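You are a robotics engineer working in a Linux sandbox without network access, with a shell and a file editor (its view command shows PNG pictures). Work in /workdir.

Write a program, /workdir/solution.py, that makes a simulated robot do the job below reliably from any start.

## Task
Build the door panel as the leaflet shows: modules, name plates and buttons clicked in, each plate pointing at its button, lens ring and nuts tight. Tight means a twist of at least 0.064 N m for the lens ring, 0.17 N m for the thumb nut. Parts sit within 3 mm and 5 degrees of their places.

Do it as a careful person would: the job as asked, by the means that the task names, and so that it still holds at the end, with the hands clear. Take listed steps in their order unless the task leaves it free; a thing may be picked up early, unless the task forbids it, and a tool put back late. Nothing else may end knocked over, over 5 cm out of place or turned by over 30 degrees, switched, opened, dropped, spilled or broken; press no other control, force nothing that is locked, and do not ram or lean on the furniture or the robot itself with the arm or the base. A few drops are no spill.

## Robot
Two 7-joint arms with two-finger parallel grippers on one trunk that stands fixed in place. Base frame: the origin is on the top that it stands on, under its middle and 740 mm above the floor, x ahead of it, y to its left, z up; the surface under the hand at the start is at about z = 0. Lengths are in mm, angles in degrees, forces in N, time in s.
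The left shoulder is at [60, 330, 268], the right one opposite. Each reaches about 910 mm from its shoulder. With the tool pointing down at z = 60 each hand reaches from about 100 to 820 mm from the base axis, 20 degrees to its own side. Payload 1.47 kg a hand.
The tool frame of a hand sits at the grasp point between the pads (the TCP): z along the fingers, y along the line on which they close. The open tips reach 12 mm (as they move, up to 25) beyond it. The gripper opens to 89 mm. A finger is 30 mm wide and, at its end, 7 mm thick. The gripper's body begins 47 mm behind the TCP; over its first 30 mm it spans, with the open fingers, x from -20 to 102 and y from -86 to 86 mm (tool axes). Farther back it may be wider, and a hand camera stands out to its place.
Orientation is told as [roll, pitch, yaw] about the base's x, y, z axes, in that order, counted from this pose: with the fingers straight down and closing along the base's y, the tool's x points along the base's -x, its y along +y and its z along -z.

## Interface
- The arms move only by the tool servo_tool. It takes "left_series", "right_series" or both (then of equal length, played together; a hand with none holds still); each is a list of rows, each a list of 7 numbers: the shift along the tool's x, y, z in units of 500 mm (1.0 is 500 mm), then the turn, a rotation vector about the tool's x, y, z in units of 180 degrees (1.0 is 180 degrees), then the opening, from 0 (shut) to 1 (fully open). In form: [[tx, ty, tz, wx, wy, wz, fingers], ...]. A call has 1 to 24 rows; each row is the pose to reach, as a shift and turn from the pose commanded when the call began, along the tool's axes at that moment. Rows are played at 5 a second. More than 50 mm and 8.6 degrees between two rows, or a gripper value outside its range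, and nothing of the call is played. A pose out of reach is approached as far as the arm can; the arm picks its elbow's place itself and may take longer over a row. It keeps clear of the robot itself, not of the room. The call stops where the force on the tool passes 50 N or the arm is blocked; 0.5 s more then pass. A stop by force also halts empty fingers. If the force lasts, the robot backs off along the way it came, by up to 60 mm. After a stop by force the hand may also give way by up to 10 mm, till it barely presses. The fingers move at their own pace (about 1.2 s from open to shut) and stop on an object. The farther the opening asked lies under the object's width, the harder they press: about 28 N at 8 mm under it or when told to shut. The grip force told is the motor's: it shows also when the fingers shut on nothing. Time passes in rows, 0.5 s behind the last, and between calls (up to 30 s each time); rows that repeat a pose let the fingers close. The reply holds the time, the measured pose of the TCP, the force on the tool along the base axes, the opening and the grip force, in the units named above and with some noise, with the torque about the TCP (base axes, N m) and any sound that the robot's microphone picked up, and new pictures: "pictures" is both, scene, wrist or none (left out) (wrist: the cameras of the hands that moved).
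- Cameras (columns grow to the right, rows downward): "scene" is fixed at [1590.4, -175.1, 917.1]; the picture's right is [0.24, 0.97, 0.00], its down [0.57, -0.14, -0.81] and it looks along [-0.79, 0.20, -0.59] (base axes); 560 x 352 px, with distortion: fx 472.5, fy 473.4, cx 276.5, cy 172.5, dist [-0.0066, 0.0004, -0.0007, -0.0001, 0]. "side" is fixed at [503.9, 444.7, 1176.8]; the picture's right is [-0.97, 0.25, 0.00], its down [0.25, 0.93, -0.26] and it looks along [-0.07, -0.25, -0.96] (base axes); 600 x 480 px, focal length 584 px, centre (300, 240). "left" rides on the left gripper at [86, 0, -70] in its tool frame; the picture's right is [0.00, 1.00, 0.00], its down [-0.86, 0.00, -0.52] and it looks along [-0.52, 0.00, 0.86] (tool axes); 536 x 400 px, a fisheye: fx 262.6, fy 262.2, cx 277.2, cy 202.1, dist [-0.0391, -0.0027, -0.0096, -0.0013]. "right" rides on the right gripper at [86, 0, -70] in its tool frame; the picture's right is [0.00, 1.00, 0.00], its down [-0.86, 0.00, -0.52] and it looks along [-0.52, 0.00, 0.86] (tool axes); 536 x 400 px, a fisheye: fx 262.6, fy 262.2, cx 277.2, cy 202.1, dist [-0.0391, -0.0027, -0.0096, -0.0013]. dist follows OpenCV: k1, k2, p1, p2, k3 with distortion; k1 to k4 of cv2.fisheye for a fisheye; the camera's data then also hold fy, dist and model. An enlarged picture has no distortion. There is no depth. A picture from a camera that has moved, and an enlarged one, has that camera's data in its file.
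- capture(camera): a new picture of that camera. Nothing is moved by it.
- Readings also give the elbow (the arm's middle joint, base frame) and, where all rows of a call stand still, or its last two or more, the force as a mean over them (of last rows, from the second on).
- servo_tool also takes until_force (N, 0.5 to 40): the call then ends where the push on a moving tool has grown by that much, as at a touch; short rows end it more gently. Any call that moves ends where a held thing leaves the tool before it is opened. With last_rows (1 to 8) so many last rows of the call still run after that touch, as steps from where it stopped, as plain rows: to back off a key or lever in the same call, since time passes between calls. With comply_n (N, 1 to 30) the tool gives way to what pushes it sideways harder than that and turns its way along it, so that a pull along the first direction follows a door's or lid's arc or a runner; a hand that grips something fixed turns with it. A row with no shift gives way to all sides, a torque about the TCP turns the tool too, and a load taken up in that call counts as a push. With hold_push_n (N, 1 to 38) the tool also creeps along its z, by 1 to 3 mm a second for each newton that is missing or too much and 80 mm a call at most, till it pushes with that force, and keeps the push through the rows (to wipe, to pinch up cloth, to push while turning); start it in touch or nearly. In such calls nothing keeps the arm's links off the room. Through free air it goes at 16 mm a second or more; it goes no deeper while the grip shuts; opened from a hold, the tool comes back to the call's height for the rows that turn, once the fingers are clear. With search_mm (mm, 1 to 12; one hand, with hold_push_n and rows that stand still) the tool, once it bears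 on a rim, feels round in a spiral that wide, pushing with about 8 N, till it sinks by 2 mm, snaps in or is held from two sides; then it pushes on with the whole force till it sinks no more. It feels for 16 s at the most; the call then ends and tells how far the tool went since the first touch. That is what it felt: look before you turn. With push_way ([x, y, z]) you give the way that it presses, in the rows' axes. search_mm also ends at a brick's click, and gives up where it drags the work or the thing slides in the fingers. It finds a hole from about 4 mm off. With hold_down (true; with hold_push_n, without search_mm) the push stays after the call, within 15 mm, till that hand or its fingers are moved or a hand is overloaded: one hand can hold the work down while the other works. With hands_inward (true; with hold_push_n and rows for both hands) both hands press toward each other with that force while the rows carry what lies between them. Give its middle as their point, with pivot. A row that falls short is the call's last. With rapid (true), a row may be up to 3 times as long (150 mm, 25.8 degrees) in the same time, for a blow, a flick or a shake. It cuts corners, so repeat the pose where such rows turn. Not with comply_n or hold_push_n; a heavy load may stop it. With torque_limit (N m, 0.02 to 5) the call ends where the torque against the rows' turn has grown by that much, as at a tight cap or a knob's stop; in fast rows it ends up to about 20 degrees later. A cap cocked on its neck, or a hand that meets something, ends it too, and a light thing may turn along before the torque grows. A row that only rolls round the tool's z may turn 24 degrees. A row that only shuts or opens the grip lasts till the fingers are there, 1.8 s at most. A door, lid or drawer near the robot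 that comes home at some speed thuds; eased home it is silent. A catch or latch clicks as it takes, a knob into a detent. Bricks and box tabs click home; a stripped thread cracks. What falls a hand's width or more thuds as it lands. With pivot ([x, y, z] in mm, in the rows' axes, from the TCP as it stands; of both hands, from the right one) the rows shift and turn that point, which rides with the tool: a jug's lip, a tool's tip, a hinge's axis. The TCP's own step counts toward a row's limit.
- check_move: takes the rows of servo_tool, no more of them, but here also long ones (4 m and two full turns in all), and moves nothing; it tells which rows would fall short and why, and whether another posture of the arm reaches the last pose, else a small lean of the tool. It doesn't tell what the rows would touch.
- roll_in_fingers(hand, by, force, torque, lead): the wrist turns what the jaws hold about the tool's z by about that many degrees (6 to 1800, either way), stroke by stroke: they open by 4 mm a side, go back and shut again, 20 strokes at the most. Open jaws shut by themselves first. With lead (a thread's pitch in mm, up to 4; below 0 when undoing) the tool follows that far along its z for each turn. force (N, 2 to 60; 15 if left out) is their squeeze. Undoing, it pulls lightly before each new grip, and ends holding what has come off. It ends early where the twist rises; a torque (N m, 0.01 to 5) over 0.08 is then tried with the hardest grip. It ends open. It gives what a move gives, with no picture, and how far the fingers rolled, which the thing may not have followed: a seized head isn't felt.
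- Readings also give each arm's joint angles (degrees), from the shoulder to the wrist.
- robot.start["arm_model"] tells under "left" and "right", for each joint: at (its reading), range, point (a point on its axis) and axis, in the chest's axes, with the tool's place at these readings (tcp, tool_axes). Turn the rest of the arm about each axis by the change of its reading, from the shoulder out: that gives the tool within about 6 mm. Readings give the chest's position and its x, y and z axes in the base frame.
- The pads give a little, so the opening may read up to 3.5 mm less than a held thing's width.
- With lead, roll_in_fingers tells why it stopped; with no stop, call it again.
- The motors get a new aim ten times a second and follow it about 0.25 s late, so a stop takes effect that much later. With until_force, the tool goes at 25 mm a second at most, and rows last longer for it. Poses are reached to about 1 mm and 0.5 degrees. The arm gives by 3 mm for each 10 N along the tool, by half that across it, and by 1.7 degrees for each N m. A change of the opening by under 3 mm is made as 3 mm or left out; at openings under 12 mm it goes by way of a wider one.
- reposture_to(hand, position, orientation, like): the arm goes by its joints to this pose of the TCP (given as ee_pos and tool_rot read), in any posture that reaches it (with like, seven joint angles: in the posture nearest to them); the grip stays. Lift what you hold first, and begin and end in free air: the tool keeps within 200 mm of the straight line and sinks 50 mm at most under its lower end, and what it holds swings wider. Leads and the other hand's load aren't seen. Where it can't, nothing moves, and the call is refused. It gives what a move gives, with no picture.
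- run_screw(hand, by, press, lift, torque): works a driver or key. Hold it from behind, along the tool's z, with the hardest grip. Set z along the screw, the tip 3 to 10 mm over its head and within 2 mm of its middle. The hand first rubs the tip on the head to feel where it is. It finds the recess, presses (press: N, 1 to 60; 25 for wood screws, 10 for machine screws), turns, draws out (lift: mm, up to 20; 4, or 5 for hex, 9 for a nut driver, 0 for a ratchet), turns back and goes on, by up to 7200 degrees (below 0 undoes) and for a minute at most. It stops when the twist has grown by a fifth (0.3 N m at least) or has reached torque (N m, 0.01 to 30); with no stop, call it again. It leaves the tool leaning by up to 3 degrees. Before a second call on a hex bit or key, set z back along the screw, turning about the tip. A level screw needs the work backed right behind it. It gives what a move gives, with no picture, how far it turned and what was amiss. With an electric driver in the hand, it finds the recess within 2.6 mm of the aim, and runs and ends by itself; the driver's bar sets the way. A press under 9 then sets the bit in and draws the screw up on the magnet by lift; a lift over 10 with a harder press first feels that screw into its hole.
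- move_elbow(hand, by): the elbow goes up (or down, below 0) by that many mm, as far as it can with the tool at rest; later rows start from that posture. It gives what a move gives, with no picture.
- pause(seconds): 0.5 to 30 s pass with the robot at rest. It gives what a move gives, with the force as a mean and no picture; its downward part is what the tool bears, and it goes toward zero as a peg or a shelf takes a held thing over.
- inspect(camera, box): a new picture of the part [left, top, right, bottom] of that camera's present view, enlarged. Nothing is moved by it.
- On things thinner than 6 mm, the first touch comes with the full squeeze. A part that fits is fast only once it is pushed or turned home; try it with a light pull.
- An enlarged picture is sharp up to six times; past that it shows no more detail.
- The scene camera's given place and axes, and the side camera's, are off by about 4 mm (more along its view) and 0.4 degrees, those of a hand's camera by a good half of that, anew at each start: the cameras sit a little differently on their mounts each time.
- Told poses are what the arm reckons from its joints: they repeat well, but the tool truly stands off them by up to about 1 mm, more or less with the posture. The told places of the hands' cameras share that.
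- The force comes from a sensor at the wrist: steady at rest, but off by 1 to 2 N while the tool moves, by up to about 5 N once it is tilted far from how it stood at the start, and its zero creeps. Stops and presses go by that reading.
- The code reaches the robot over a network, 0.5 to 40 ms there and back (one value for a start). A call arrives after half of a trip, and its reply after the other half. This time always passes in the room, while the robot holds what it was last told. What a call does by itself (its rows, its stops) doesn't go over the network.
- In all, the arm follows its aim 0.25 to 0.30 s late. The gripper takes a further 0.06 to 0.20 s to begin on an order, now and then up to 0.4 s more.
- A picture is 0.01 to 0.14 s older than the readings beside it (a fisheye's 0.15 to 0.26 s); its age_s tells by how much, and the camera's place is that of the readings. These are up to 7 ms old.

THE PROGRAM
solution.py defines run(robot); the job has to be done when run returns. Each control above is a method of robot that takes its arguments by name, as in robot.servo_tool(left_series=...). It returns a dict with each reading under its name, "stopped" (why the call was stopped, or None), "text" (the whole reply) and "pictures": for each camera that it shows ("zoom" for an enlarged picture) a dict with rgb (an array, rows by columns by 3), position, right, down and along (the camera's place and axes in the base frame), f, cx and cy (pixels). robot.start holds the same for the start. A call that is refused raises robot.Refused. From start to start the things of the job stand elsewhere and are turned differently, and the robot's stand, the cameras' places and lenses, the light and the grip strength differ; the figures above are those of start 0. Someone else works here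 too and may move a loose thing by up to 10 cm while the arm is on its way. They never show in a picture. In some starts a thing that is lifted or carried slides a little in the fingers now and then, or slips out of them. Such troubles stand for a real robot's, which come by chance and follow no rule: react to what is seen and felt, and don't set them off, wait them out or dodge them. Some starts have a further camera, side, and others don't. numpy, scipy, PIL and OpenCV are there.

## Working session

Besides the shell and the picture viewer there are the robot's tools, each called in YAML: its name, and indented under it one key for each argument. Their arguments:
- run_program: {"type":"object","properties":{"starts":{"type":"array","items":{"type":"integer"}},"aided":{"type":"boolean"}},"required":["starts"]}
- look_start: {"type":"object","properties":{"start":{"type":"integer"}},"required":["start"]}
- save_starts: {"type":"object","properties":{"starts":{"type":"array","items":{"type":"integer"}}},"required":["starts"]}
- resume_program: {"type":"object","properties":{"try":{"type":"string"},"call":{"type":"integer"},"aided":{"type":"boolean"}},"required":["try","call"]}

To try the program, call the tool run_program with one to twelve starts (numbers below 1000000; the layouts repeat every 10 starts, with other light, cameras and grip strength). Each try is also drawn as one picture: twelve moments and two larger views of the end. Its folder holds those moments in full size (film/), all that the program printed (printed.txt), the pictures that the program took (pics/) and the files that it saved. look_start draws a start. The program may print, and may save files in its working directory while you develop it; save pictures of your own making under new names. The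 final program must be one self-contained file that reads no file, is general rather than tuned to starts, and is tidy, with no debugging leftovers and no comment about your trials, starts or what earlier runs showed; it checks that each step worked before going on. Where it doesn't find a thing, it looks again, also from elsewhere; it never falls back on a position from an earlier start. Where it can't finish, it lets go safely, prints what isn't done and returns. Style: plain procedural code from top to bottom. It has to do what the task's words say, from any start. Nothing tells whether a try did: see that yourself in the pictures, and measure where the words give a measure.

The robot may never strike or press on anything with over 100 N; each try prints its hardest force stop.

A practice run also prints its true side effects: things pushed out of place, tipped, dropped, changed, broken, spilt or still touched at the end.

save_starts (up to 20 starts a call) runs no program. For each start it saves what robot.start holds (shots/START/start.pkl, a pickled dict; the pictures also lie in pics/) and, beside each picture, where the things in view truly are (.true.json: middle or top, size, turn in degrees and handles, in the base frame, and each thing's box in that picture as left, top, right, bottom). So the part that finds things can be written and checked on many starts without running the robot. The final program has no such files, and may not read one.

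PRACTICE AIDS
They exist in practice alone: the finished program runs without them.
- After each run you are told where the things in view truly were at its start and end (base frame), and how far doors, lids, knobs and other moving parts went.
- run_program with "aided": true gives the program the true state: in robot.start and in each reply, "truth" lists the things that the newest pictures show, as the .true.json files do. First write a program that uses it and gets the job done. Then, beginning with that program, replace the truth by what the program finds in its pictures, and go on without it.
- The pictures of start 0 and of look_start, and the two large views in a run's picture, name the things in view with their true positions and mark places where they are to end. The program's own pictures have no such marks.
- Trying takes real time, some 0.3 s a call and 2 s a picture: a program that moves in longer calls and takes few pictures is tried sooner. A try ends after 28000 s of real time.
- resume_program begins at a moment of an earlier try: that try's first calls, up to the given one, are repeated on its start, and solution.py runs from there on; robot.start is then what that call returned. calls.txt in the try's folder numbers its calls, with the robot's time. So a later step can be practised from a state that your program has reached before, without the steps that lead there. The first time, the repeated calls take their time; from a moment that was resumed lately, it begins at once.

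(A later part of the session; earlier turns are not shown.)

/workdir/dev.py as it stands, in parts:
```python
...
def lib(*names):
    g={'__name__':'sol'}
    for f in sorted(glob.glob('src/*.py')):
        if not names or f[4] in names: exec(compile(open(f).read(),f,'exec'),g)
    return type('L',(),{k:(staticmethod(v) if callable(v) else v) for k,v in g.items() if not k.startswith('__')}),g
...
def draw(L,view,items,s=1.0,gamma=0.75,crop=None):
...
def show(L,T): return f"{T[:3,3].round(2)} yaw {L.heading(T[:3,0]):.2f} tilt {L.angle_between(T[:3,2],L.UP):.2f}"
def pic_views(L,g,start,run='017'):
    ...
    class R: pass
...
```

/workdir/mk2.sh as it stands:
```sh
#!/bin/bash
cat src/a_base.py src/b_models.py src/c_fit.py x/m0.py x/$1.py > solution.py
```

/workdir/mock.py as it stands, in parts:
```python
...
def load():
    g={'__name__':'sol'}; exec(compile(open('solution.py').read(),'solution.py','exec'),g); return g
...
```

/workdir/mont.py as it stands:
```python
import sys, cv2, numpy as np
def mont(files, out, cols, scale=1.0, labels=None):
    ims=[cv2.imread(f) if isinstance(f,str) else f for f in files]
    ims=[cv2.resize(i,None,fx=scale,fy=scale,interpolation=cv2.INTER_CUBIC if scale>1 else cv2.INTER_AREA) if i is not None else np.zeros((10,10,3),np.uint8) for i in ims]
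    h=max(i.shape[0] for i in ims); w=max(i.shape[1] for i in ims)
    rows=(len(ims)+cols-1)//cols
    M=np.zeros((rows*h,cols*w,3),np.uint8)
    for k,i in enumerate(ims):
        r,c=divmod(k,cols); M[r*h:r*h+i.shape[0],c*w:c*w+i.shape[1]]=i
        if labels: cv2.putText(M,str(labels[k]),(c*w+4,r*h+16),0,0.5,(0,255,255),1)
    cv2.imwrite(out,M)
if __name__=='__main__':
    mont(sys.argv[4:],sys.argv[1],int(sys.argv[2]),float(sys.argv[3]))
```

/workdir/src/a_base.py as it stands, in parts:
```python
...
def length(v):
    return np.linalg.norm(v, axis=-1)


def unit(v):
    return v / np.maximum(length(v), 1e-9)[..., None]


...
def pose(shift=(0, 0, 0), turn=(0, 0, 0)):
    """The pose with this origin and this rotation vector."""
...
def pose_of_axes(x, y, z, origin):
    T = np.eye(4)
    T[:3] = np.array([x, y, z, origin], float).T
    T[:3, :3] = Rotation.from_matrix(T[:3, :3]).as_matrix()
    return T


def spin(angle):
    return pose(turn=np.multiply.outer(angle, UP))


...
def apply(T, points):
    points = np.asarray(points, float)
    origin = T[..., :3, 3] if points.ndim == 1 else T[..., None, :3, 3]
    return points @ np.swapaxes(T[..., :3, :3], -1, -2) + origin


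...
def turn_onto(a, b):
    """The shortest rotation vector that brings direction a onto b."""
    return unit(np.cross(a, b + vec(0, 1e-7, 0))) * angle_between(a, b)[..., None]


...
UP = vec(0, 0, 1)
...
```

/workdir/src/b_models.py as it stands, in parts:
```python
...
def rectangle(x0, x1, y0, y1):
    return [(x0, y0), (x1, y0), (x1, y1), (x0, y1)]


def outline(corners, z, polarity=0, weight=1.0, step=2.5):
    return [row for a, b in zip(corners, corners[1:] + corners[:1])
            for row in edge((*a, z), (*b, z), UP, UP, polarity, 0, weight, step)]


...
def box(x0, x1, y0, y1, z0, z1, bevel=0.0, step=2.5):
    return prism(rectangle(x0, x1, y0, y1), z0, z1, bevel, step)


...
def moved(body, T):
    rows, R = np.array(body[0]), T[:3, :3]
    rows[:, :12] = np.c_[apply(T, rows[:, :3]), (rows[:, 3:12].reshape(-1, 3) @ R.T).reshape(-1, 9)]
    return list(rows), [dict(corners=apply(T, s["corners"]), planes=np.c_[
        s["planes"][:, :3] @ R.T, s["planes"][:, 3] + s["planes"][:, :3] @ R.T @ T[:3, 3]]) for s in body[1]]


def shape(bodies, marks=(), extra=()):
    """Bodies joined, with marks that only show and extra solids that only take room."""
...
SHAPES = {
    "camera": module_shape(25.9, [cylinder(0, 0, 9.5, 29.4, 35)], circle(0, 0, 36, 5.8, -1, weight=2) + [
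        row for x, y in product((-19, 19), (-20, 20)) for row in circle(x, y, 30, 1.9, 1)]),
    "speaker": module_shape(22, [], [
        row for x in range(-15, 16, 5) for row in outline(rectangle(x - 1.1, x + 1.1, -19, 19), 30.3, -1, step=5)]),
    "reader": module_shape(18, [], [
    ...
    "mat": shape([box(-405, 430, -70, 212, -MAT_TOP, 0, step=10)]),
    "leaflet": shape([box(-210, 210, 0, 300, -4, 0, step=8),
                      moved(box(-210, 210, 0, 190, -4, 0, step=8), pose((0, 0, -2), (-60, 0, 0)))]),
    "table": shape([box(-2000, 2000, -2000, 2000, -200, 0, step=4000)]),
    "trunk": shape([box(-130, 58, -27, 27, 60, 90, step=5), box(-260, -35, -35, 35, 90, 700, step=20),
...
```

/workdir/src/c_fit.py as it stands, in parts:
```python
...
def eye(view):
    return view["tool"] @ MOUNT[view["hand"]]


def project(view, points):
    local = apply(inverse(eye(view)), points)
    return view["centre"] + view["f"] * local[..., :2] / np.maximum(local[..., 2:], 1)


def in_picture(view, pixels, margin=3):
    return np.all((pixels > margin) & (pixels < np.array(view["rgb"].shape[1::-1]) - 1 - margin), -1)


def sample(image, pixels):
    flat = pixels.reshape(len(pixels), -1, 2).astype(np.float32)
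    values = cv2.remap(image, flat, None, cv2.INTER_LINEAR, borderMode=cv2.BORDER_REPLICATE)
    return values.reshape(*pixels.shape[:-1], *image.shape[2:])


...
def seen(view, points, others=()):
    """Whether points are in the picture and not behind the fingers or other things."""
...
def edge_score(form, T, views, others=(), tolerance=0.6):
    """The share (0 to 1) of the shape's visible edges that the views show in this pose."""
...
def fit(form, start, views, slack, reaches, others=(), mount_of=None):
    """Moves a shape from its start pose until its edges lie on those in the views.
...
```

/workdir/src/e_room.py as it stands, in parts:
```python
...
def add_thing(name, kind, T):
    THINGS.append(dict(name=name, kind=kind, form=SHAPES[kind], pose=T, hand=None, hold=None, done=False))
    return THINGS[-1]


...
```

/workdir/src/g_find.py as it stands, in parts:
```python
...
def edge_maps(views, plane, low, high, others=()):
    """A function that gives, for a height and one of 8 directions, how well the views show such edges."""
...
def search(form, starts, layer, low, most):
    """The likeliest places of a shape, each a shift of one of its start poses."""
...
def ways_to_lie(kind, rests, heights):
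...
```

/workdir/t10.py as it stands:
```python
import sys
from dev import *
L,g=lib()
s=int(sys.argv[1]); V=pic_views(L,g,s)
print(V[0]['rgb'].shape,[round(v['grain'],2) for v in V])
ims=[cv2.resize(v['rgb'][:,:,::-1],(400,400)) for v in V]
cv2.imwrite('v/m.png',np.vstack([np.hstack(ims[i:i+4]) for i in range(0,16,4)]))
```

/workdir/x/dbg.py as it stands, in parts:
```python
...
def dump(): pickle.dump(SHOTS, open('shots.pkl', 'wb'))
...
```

View /workdir/v/m.png

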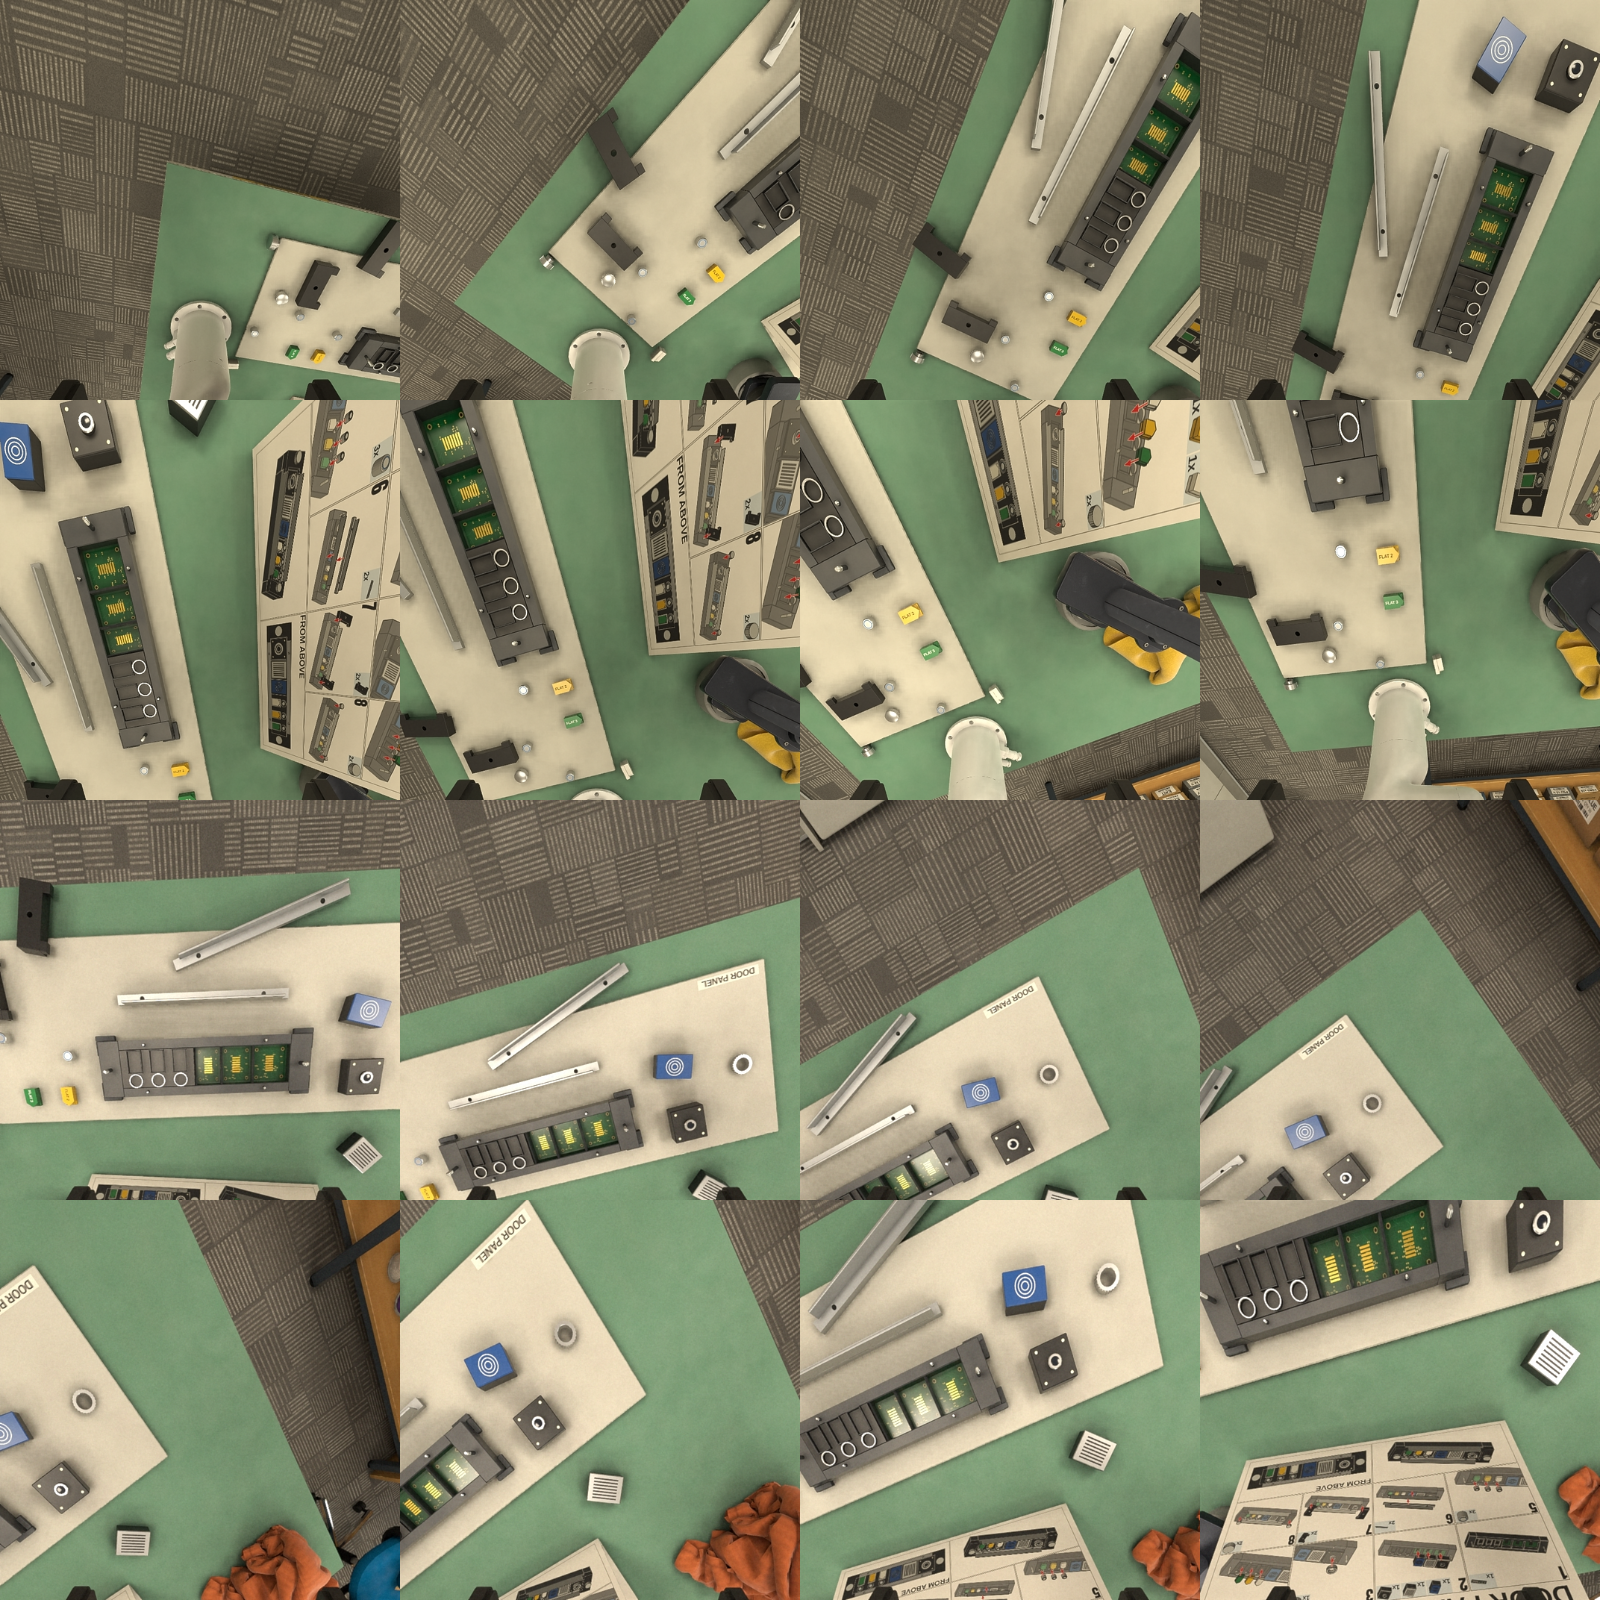

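```bash
cd /workdir && python3 t10.py 38 && python3 -c "
import cv2;m=cv2.imread('v/m.png');cv2.imwrite('v/m.png',cv2.resize(m,None,fx=.8,fy=.8,interpolation=cv2.INTER_AREA))"
```

```text
(536, 536, 3) [np.float32(0.83), np.float32(0.57), np.float32(0.55), np.float32(0.56), np.float32(0.48), np.float32(0.46), np.float32(0.44), np.float32(0.47), np.float32(0.53), np.float32(0.66), np.float32(0.61), np.float32(0.64), np.float32(0.52), np.float32(0.48), np.float32(0.48), np.float32(0.54)]
```

View /workdir/v/m.png

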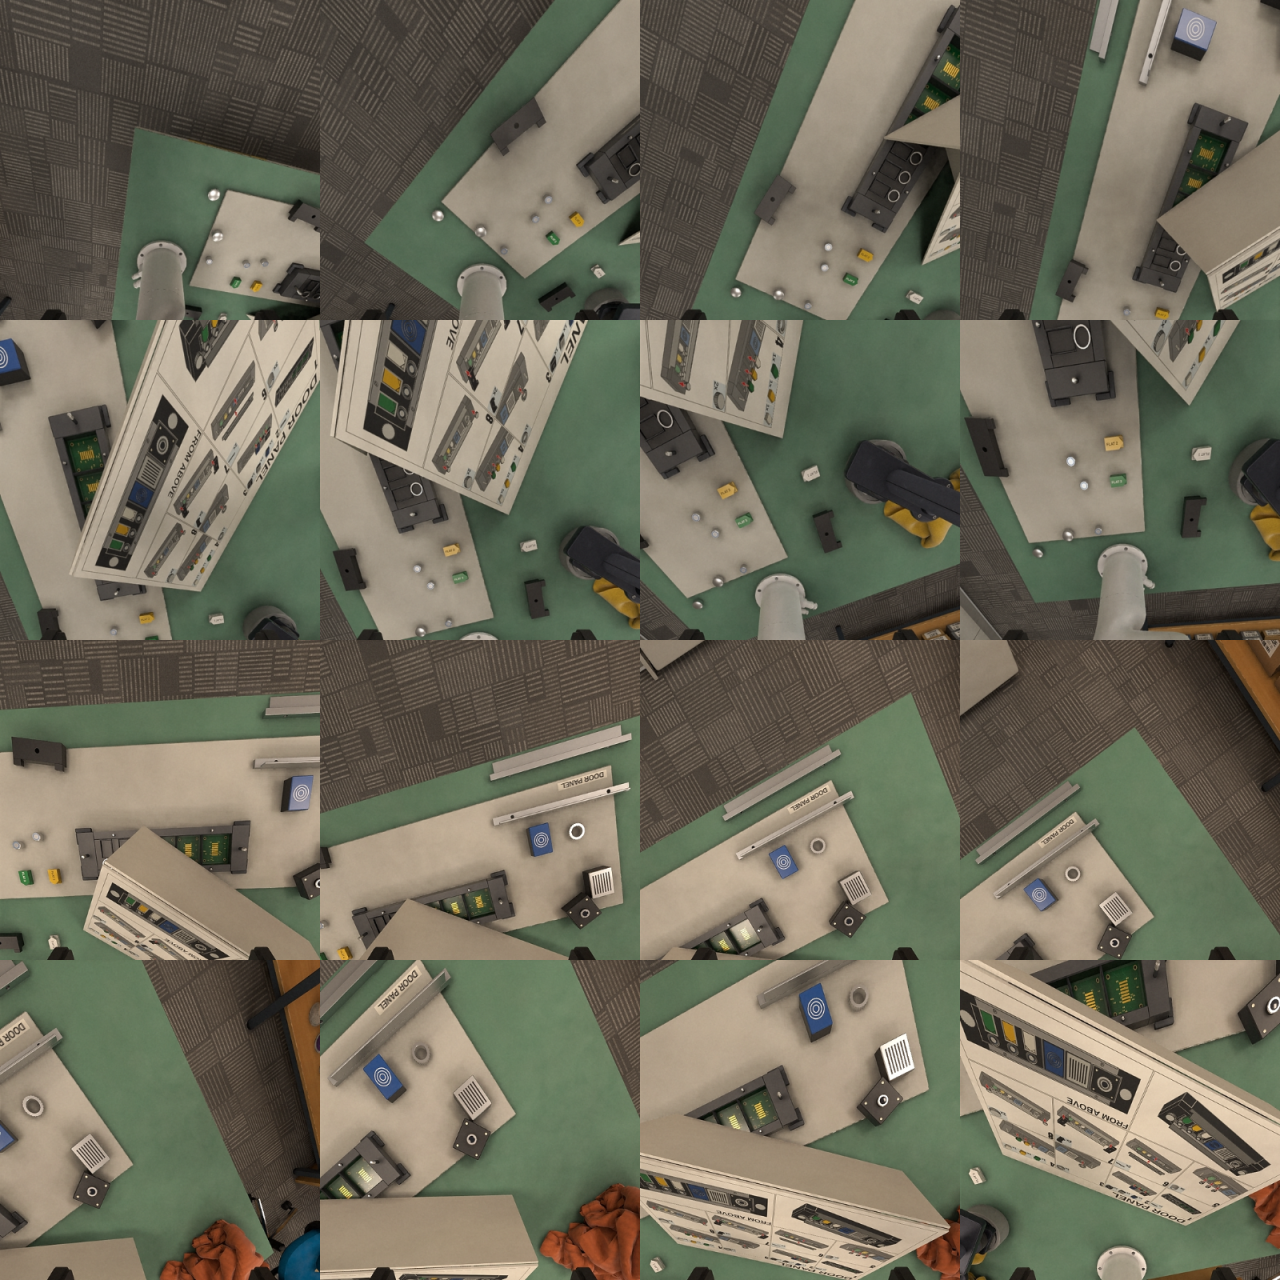

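```bash
cd /workdir && cat > src/h_scene.py <<'E'


# ---------------------------------------------------------------- finding the things

def raised_points(views):
    """Points well above the table, from features that two views share."""
    sift, matcher = cv2.SIFT_create(1200, contrastThreshold=0.02), cv2.BFMatcher()
    features, points = [], [np.zeros((0, 3))]
    for view in views:
        keys, codes = sift.detectAndCompute(cv2.cvtColor(view["rgb"], cv2.COLOR_RGB2GRAY), None)
        if len(keys) > 10:
            rays = np.c_[(cv2.KeyPoint_convert(keys) - view["centre"]) / view["f"], np.ones(len(keys))]
            features.append((eye(view)[:3, 3], unit(rays @ eye(view)[:3, :3].T), codes))
    for (a, rays_a, codes_a), (b, rays_b, codes_b) in combinations(features, 2):
        if 50 < length(a - b) < 350:
            pairs = np.array([(m.queryIdx, m.trainIdx) for m, second in matcher.knnMatch(codes_a, codes_b, 2)
                              if m.distance < 0.8 * second.distance], int).reshape(-1, 2)
            u, v = rays_a[pairs[:, 0]], rays_b[pairs[:, 1]]
            across = np.cross(u, v)
            far = np.sum(np.cross(b - a, v) * across, 1) / (length(across) ** 2 + 1e-9)
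            met = a + far[:, None] * u
            points.append(met[(np.abs(unit(across) @ (b - a)) < 4) & (far > 120) & (met[:, 2] > 45) & (met[:, 2] < 330)])
    return np.concatenate(points)


def main_plane(points):
    """A frame on the plane that holds most of the points, and how many it holds."""
    a, b, c = points[np.random.default_rng(0).integers(len(points), size=(3, 1500))]
    normals = unit(np.cross(b - a, c - a))
    near = (np.abs(normals @ points.T - np.sum(normals * a, 1)[:, None]) < 4) & (length(normals) > 0.5)[:, None]
    chosen = points[near[np.argmax(near.sum(1))]]
    middle = np.median(chosen, 0)
    normal = np.linalg.svd(chosen - chosen.mean(0), full_matrices=False)[2][2]
    normal = normal * np.sign(normal[2])
    return pose(middle + normal * (normal @ (chosen.mean(0) - middle)), turn_onto(UP, normal)), len(chosen)
E
cat > t11.py <<'E'
import sys,time
from dev import *
L,g=lib(); ims=[]
for s in range(30,40):
    V=pic_views(L,g,s); t=time.time()
    p=L.raised_points(V); P,n=L.main_plane(p); print(s,len(p),n,P[:3,3].round(),P[:3,2].round(3),round(time.time()-t,1))
    z=P[:3,2]; x=L.unit(np.cross(L.UP,z)); P=L.pose_of_axes(x,np.cross(z,x),z,P[:3,3])
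    xs,ys=np.arange(-330,330,1.),np.arange(250,-250,-1.)
    pts=L.apply(P,np.stack([*np.meshgrid(xs,ys),np.zeros((500,660))],-1)); acc=np.zeros((500,660,3)); w=np.zeros((500,660))+1e-9
    for v in V:
        d=L.eye(v)[:3,3]-pts; c=np.maximum(L.unit(d)@z,0)/L.length(d)*300; m=L.in_picture(v,L.project(v,pts))*c**8
        acc+=L.sample(v['rgb'],L.project(v,pts))*m[...,None]; w+=m
    ims.append((acc/w[...,None]).astype(np.uint8)[:,:,::-1])
mont(ims,'v/m.png',4,0.62)
E
python3 t11.py
```

```text
30 315 163 [ 229. -135.   89.] [0.714 0.492 0.498] 1.4
31 251 138 [ 203. -140.   95.] [0.677 0.546 0.493] 1.3
32 467 222 [ 207. -132.  110.] [0.705 0.482 0.521] 1.4
33 269 181 [ 219. -177.   87.] [0.604 0.623 0.497] 1.4
34 352 235 [ 338. -306.  107.] [0.601 0.618 0.506] 1.4
35 1089 860 [ 539. -203.  141.] [-0.111 -0.624  0.773] 1.4
36 234 168 [ 225. -189.   82.] [0.611 0.617 0.495] 1.3
37 384 198 [ 210. -106.   88.] [0.786 0.395 0.476] 1.4
38 269 158 [280. -58. 106.] [-0.716 -0.073  0.694] 1.4
39 213 96 [ 300. -283.   76.] [0.686 0.527 0.502] 1.5
```

View /workdir/v/m.png

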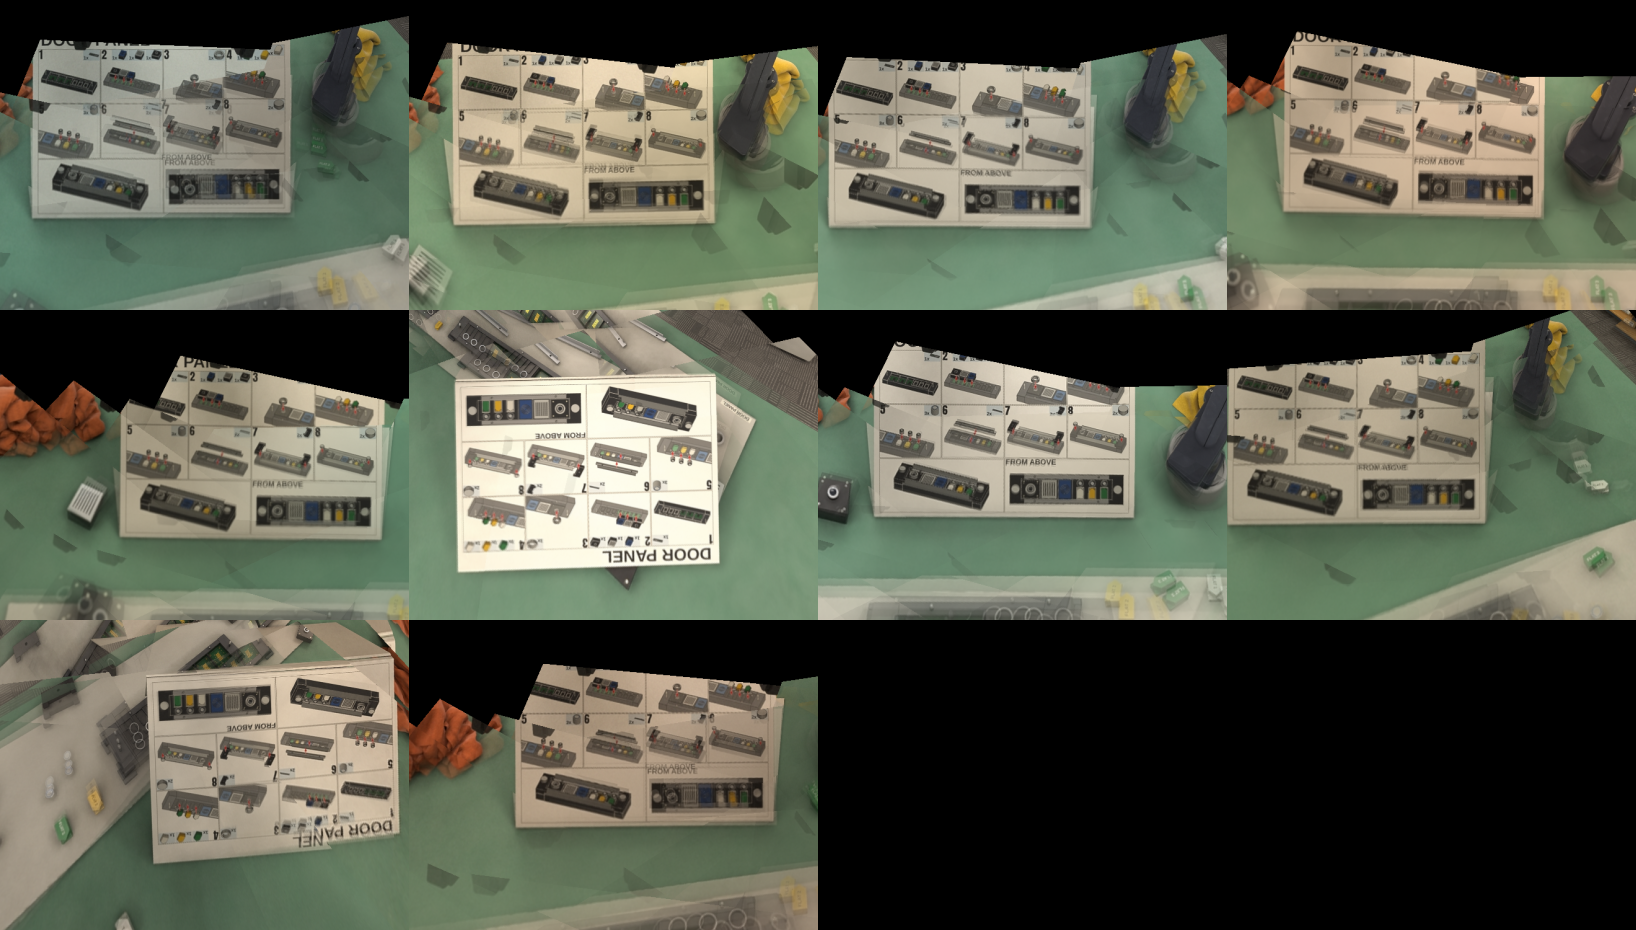

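```bash
cd /workdir && cat > t12.py <<'E'
import sys,time
from dev import *
L,g=lib()
V=pic_views(L,g,35)
p=L.raised_points(V); P,n=L.main_plane(p)
z=P[:3,2]; x=L.unit(np.cross(L.UP,z)); P=L.pose_of_axes(x,np.cross(z,x),z,P[:3,3])@L.spin(182.2)
S=2.5
xs,ys=np.arange(-200,280,1/S),np.arange(200,-170,-1/S)
pts=L.apply(P,np.stack([*np.meshgrid(xs,ys),np.zeros((len(ys),len(xs)))],-1)); acc=np.zeros((*pts.shape[:2],3)); w=np.zeros(pts.shape[:2])+1e-9
for v in V[8:]:
    d=L.eye(v)[:3,3]-pts; c=np.maximum(L.unit(d)@z,0)/L.length(d)*300; m=L.in_picture(v,L.project(v,pts))*c**12
    acc+=L.sample(v['rgb'],L.project(v,pts))*m[...,None]; w+=m
im=(acc/w[...,None]).astype(np.uint8)[:,:,::-1].copy()
cv2.imwrite('v/m.png',im)
E
python3 t12.py
```

```text
(no output)
```

View /workdir/v/m.png

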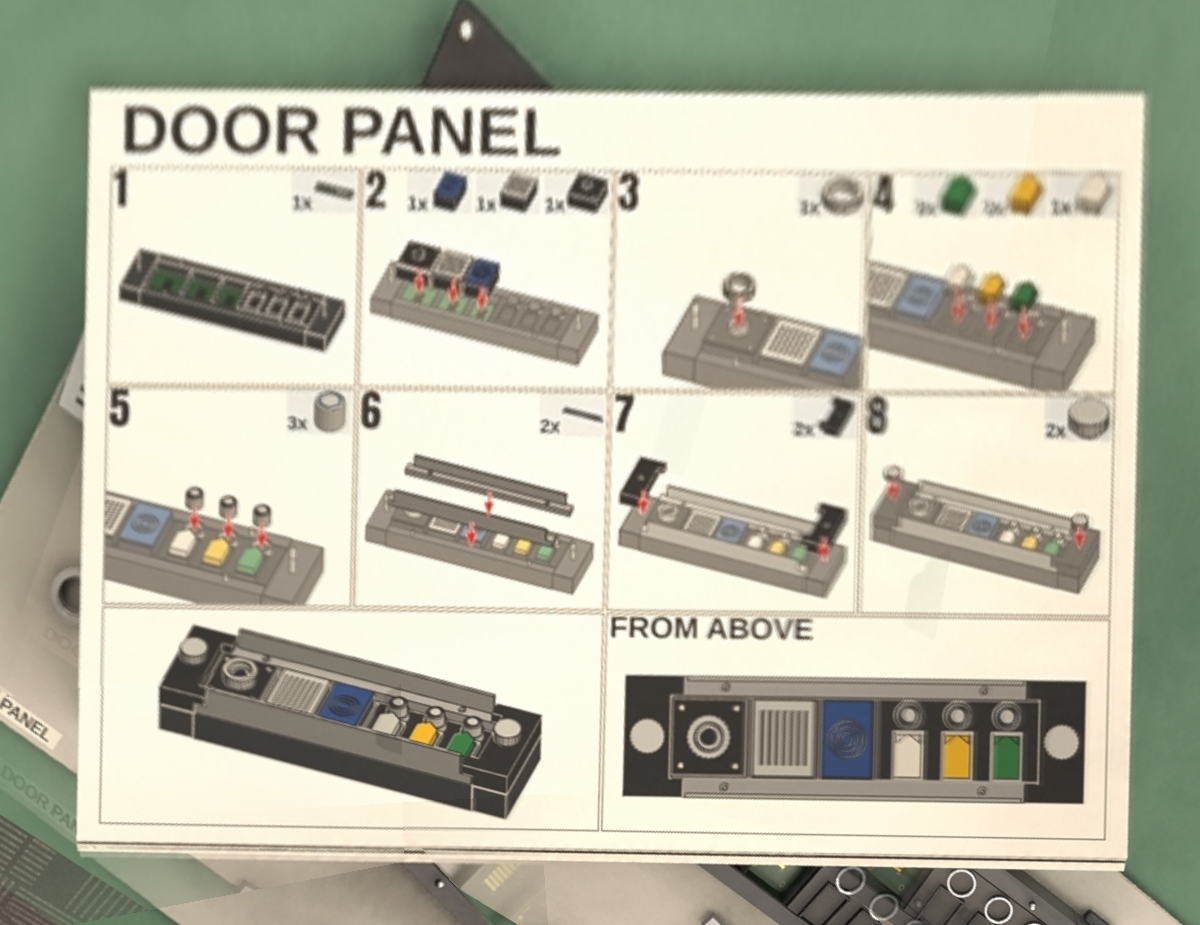

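```bash
cd /workdir && python3 - <<'E'
import re
s=open('src/b_models.py').read()
old=s[s.index('    "leaflet": shape('):s.index('    "table": shape(')]
new='''    "leaflet": shape([box(-210, 210, 0, 302, -3, 0, step=8),
                      moved(box(-210, 210, 0, 190, -4, 0, step=8), pose((0, 0, -2), (-60, 0, 0)))],
                     outline(rectangle(8.8, 192.8, 21.8, 70.4), 0, -1, step=5)
                     + outline(rectangle(-201, 0, 8.8, 96.4), 0, weight=0.5, step=8)
                     + outline(rectangle(-101, 101, 96.4, 184.8), 0, weight=0.5, step=8)),
'''
open('src/b_models.py','w').write(s.replace(old,new))
E
cat >> src/h_scene.py <<'E'


def find_leaflet(views):
    """The pose of the leaflet's stand, or None."""
    form, points = SHAPES["leaflet"], raised_points(views)
    plane, count = main_plane(points) if len(points) > 30 else (None, 0)
    if count < 30:
        return None
    low, high = (-400, -400), (400, 400)
    found = search(form, spin(np.arange(360)) @ pose((0, -150, 0)), edge_maps(views, plane, low, high), low, 1)
    return fit(form, plane @ found[0][0], views, (4, 4, 4, 1.5, 1.5, 1.5), (6, 4, 3, 2, 2)) if found else None
E
cat > t13.py <<'E'
import sys,time
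from dev import *
L,g=lib(); ims=[]; R={}
for s in range(30,40):
    V=pic_views(L,g,s); t=time.time()
    T=L.find_leaflet(V); F=L.SHAPES['leaflet']
    print(s,show(L,T),round(L.edge_score(F,T,V,(),2),2),'corners z',L.apply(T,F['corners'])[[0,1,2,3,10,11],2].round(),round(time.time()-t,1))
    lf=L.add_thing('leaflet','leaflet',T)
    low, high = (-20, -520), (940, 560)
    P,sc=L.search(L.SHAPES["panel"], L.ways_to_lie("panel", [L.UP], [8]), L.edge_maps(V, L.pose(), low, high,[lf]), low, 1)[0]
    P=L.fit(L.SHAPES["panel"], P, V, (5, 5, .1, .05, .05, 2), (6, 4, 3, 2, 1.5),[lf]); print('   panel',show(L,P),round(sc,2),round(time.time()-t,1))
    R[s]=(T,P)
    if s in(35,38,31):
        for k in {35:(3,12,14,15),38:(3,8,14,15),31:(4,5,7,15)}[s]: ims.append(draw(L,V[k],[(F,T),(L.SHAPES['mat'],P)],1))
pickle.dump(R,open('scene0.pkl','wb'))
mont(ims,'v/m.png',4,0.8)
E
python3 t13.py
```

```text
30 [ 305.95 -166.94    6.6 ] yaw 124.34 tilt 59.94 0.52 corners z [  4.   7. 268. 265.   3.  -0.] 3.7
   panel [425.45   0.56   8.  ] yaw 136.42 tilt 0.00 0.27 8.9
31 [ 275.43 -143.42   -3.5 ] yaw 128.85 tilt 61.02 0.59 corners z [ -7.  -3. 261. 258.  -3.  -7.] 3.6
   panel [425.96  -0.65   7.99] yaw 134.61 tilt 0.01 0.26 9.0
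32 [ 312.43 -182.66    4.99] yaw 124.01 tilt 60.44 0.71 corners z [  3.   4. 267. 266.   2.   1.] 3.6
   panel [423.08   4.61   7.97] yaw 134.92 tilt 0.00 0.32 9.1
33 [ 272.75 -164.44    4.23] yaw 135.27 tilt 60.49 0.6 corners z [  5.   1. 263. 268.  -1.   3.] 3.9
   panel [386.54 -40.01   7.98] yaw 134.65 tilt 0.00 0.29 9.5
34 [ 326.79 -211.2     5.1 ] yaw 135.50 tilt 60.34 0.67 corners z [  6.   1. 264. 269.  -1.   4.] 3.9
   panel [423.71 -70.49   8.03] yaw 135.65 tilt 0.01 0.32 9.4
35 [513.29 -89.99 229.63] yaw 171.10 tilt 39.27 0.77 corners z [228. 227.  36.  37.  41.  42.] 3.8
   panel [426.03   2.59   8.02] yaw 135.35 tilt 0.01 0.23 9.1
36 [ 276.2  -180.47   10.09] yaw 135.04 tilt 60.33 0.78 corners z [  9.   8. 271. 271.   6.   7.] 3.7
   panel [421.86 -70.66   8.04] yaw 134.98 tilt 0.00 0.33 9.2
37 [ 307.11 -196.35    7.98] yaw 116.99 tilt 60.80 0.73 corners z [  7.   7. 270. 270.   6.   6.] 3.6
   panel [424.17  -2.44   7.98] yaw 135.01 tilt 0.01 0.34 9.1
38 [ 409.63 -158.61  223.26] yaw 99.09 tilt 46.65 0.67 corners z [223. 220.   0.   3.  40.  42.] 3.5
   panel [426.51  -2.09   7.98] yaw 134.98 tilt 0.00 0.24 9.0
39 [ 301.62 -217.73    4.49] yaw 127.40 tilt 60.53 0.54 corners z [ -1.   7. 270. 262.   5.  -3.] 3.8
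   panel [424.26 -68.39   7.98] yaw 135.07 tilt 0.01 0.27 9.3
```

View /workdir/v/m.png

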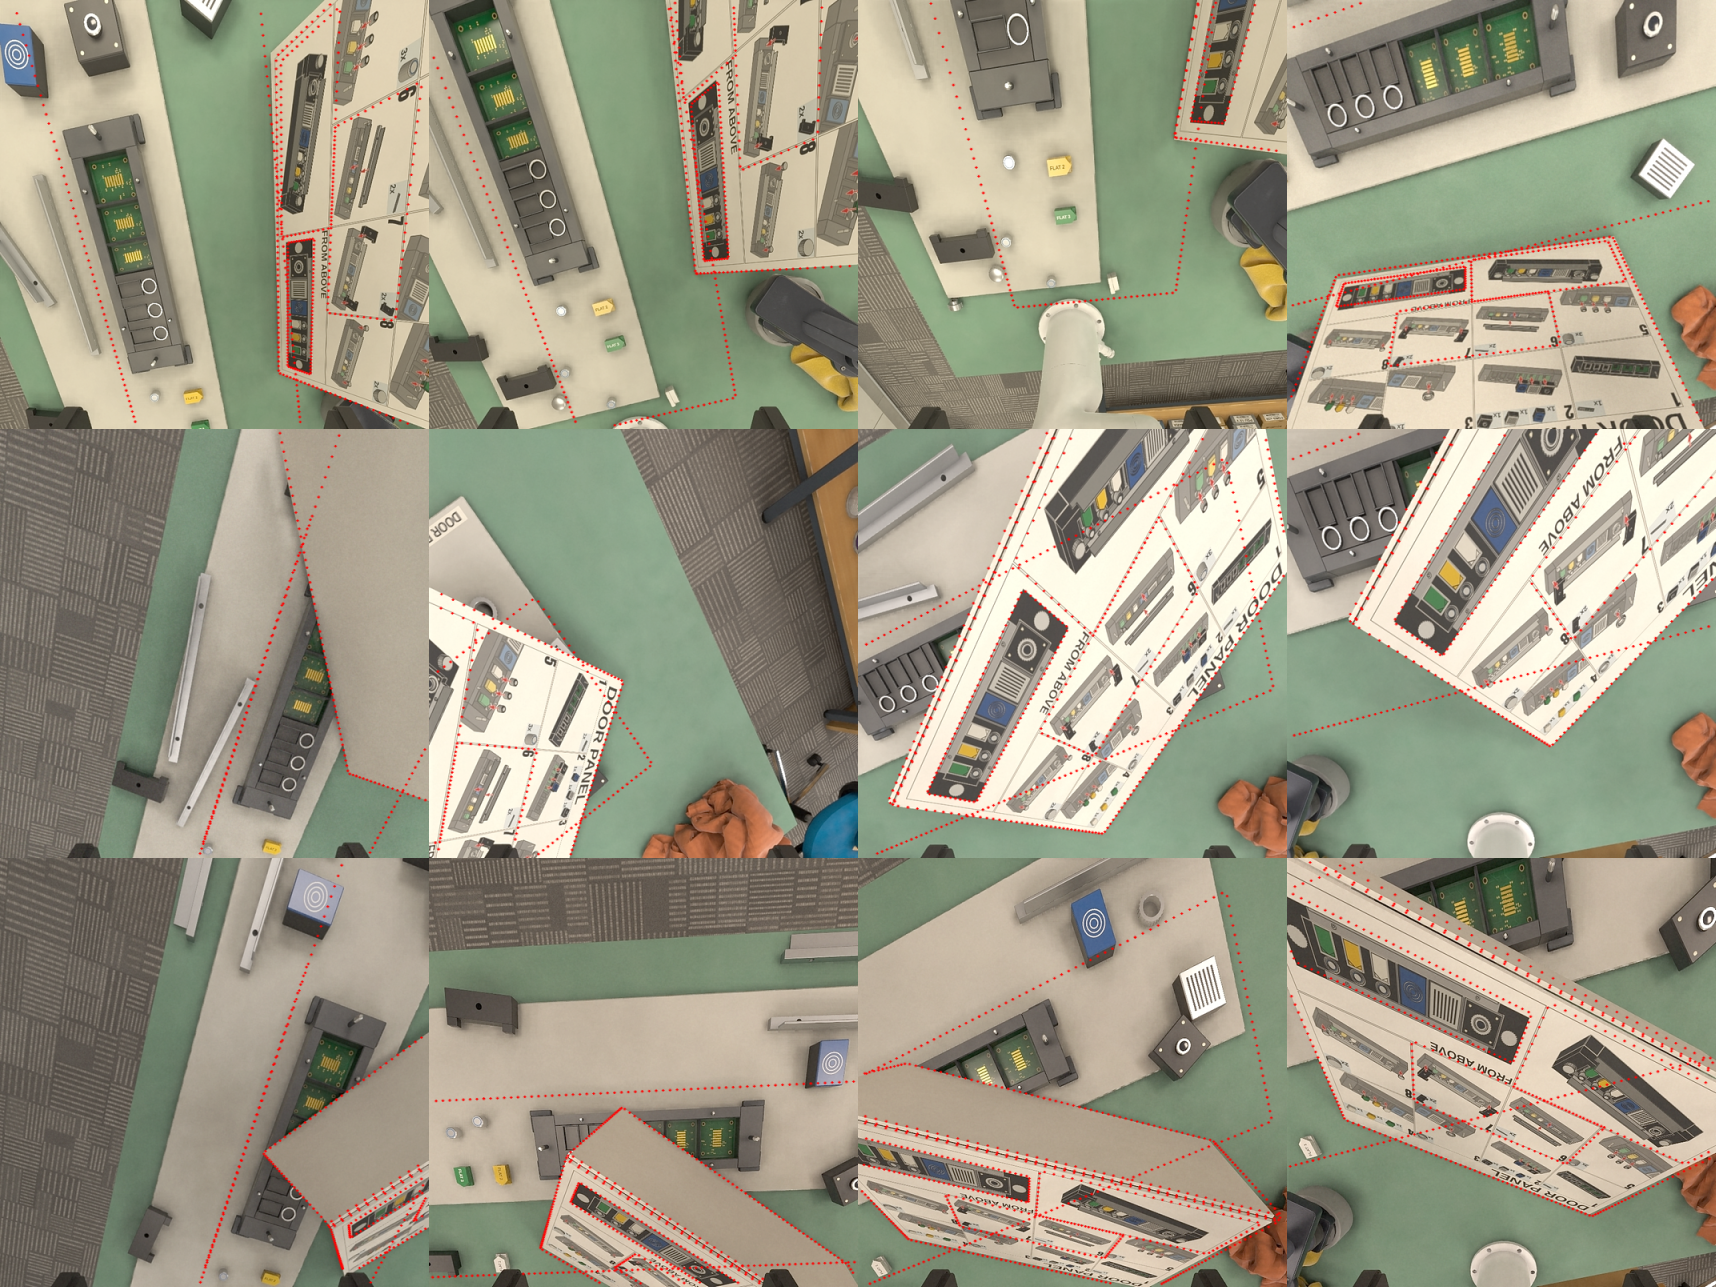

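```bash
cd /workdir && cat > t14.py <<'E'
import sys,time
from dev import *
L,g=lib(); R=pickle.load(open('scene0.pkl','rb')); ims=[]
for s in (32,36):
    V=pic_views(L,g,s); T,P=R[s]; lf=L.add_thing('leaflet','leaflet',T)
    S=1.25
    xs,ys=np.arange(-600,600,1/S),np.arange(220,-320,-1/S)
    pts=L.apply(P,np.stack([*np.meshgrid(xs,ys),np.zeros((len(ys),len(xs)))],-1)); A=[]
    for v in V:
        m=L.seen(v,pts.reshape(-1,3),[lf]).reshape(pts.shape[:2]); a=L.sample(v['rgb'],L.project(v,pts)).astype(np.float32); a[~m]=np.nan; A.append(a)
    im=np.nan_to_num(np.nanmedian(A,0)).astype(np.uint8)[:,:,::-1].copy()
    for x in range(-600,600,100): cv2.putText(im,str(x),(int((x+600)*S),12),0,.4,(0,0,255)); im[:20,int((x+600)*S)]=(0,0,255)
    for y in range(-300,220,100): cv2.putText(im,str(y),(0,int((220-y)*S)),0,.4,(0,0,255)); im[int((220-y)*S),:30]=(0,0,255)
    ims.append(im)
cv2.imwrite('v/m.png',np.vstack(ims))
E
python3 t14.py 2>&1 | grep -v -i warn
```

```text
  im=np.nan_to_num(np.nanmedian(A,0)).astype(np.uint8)[:,:,::-1].copy()
```

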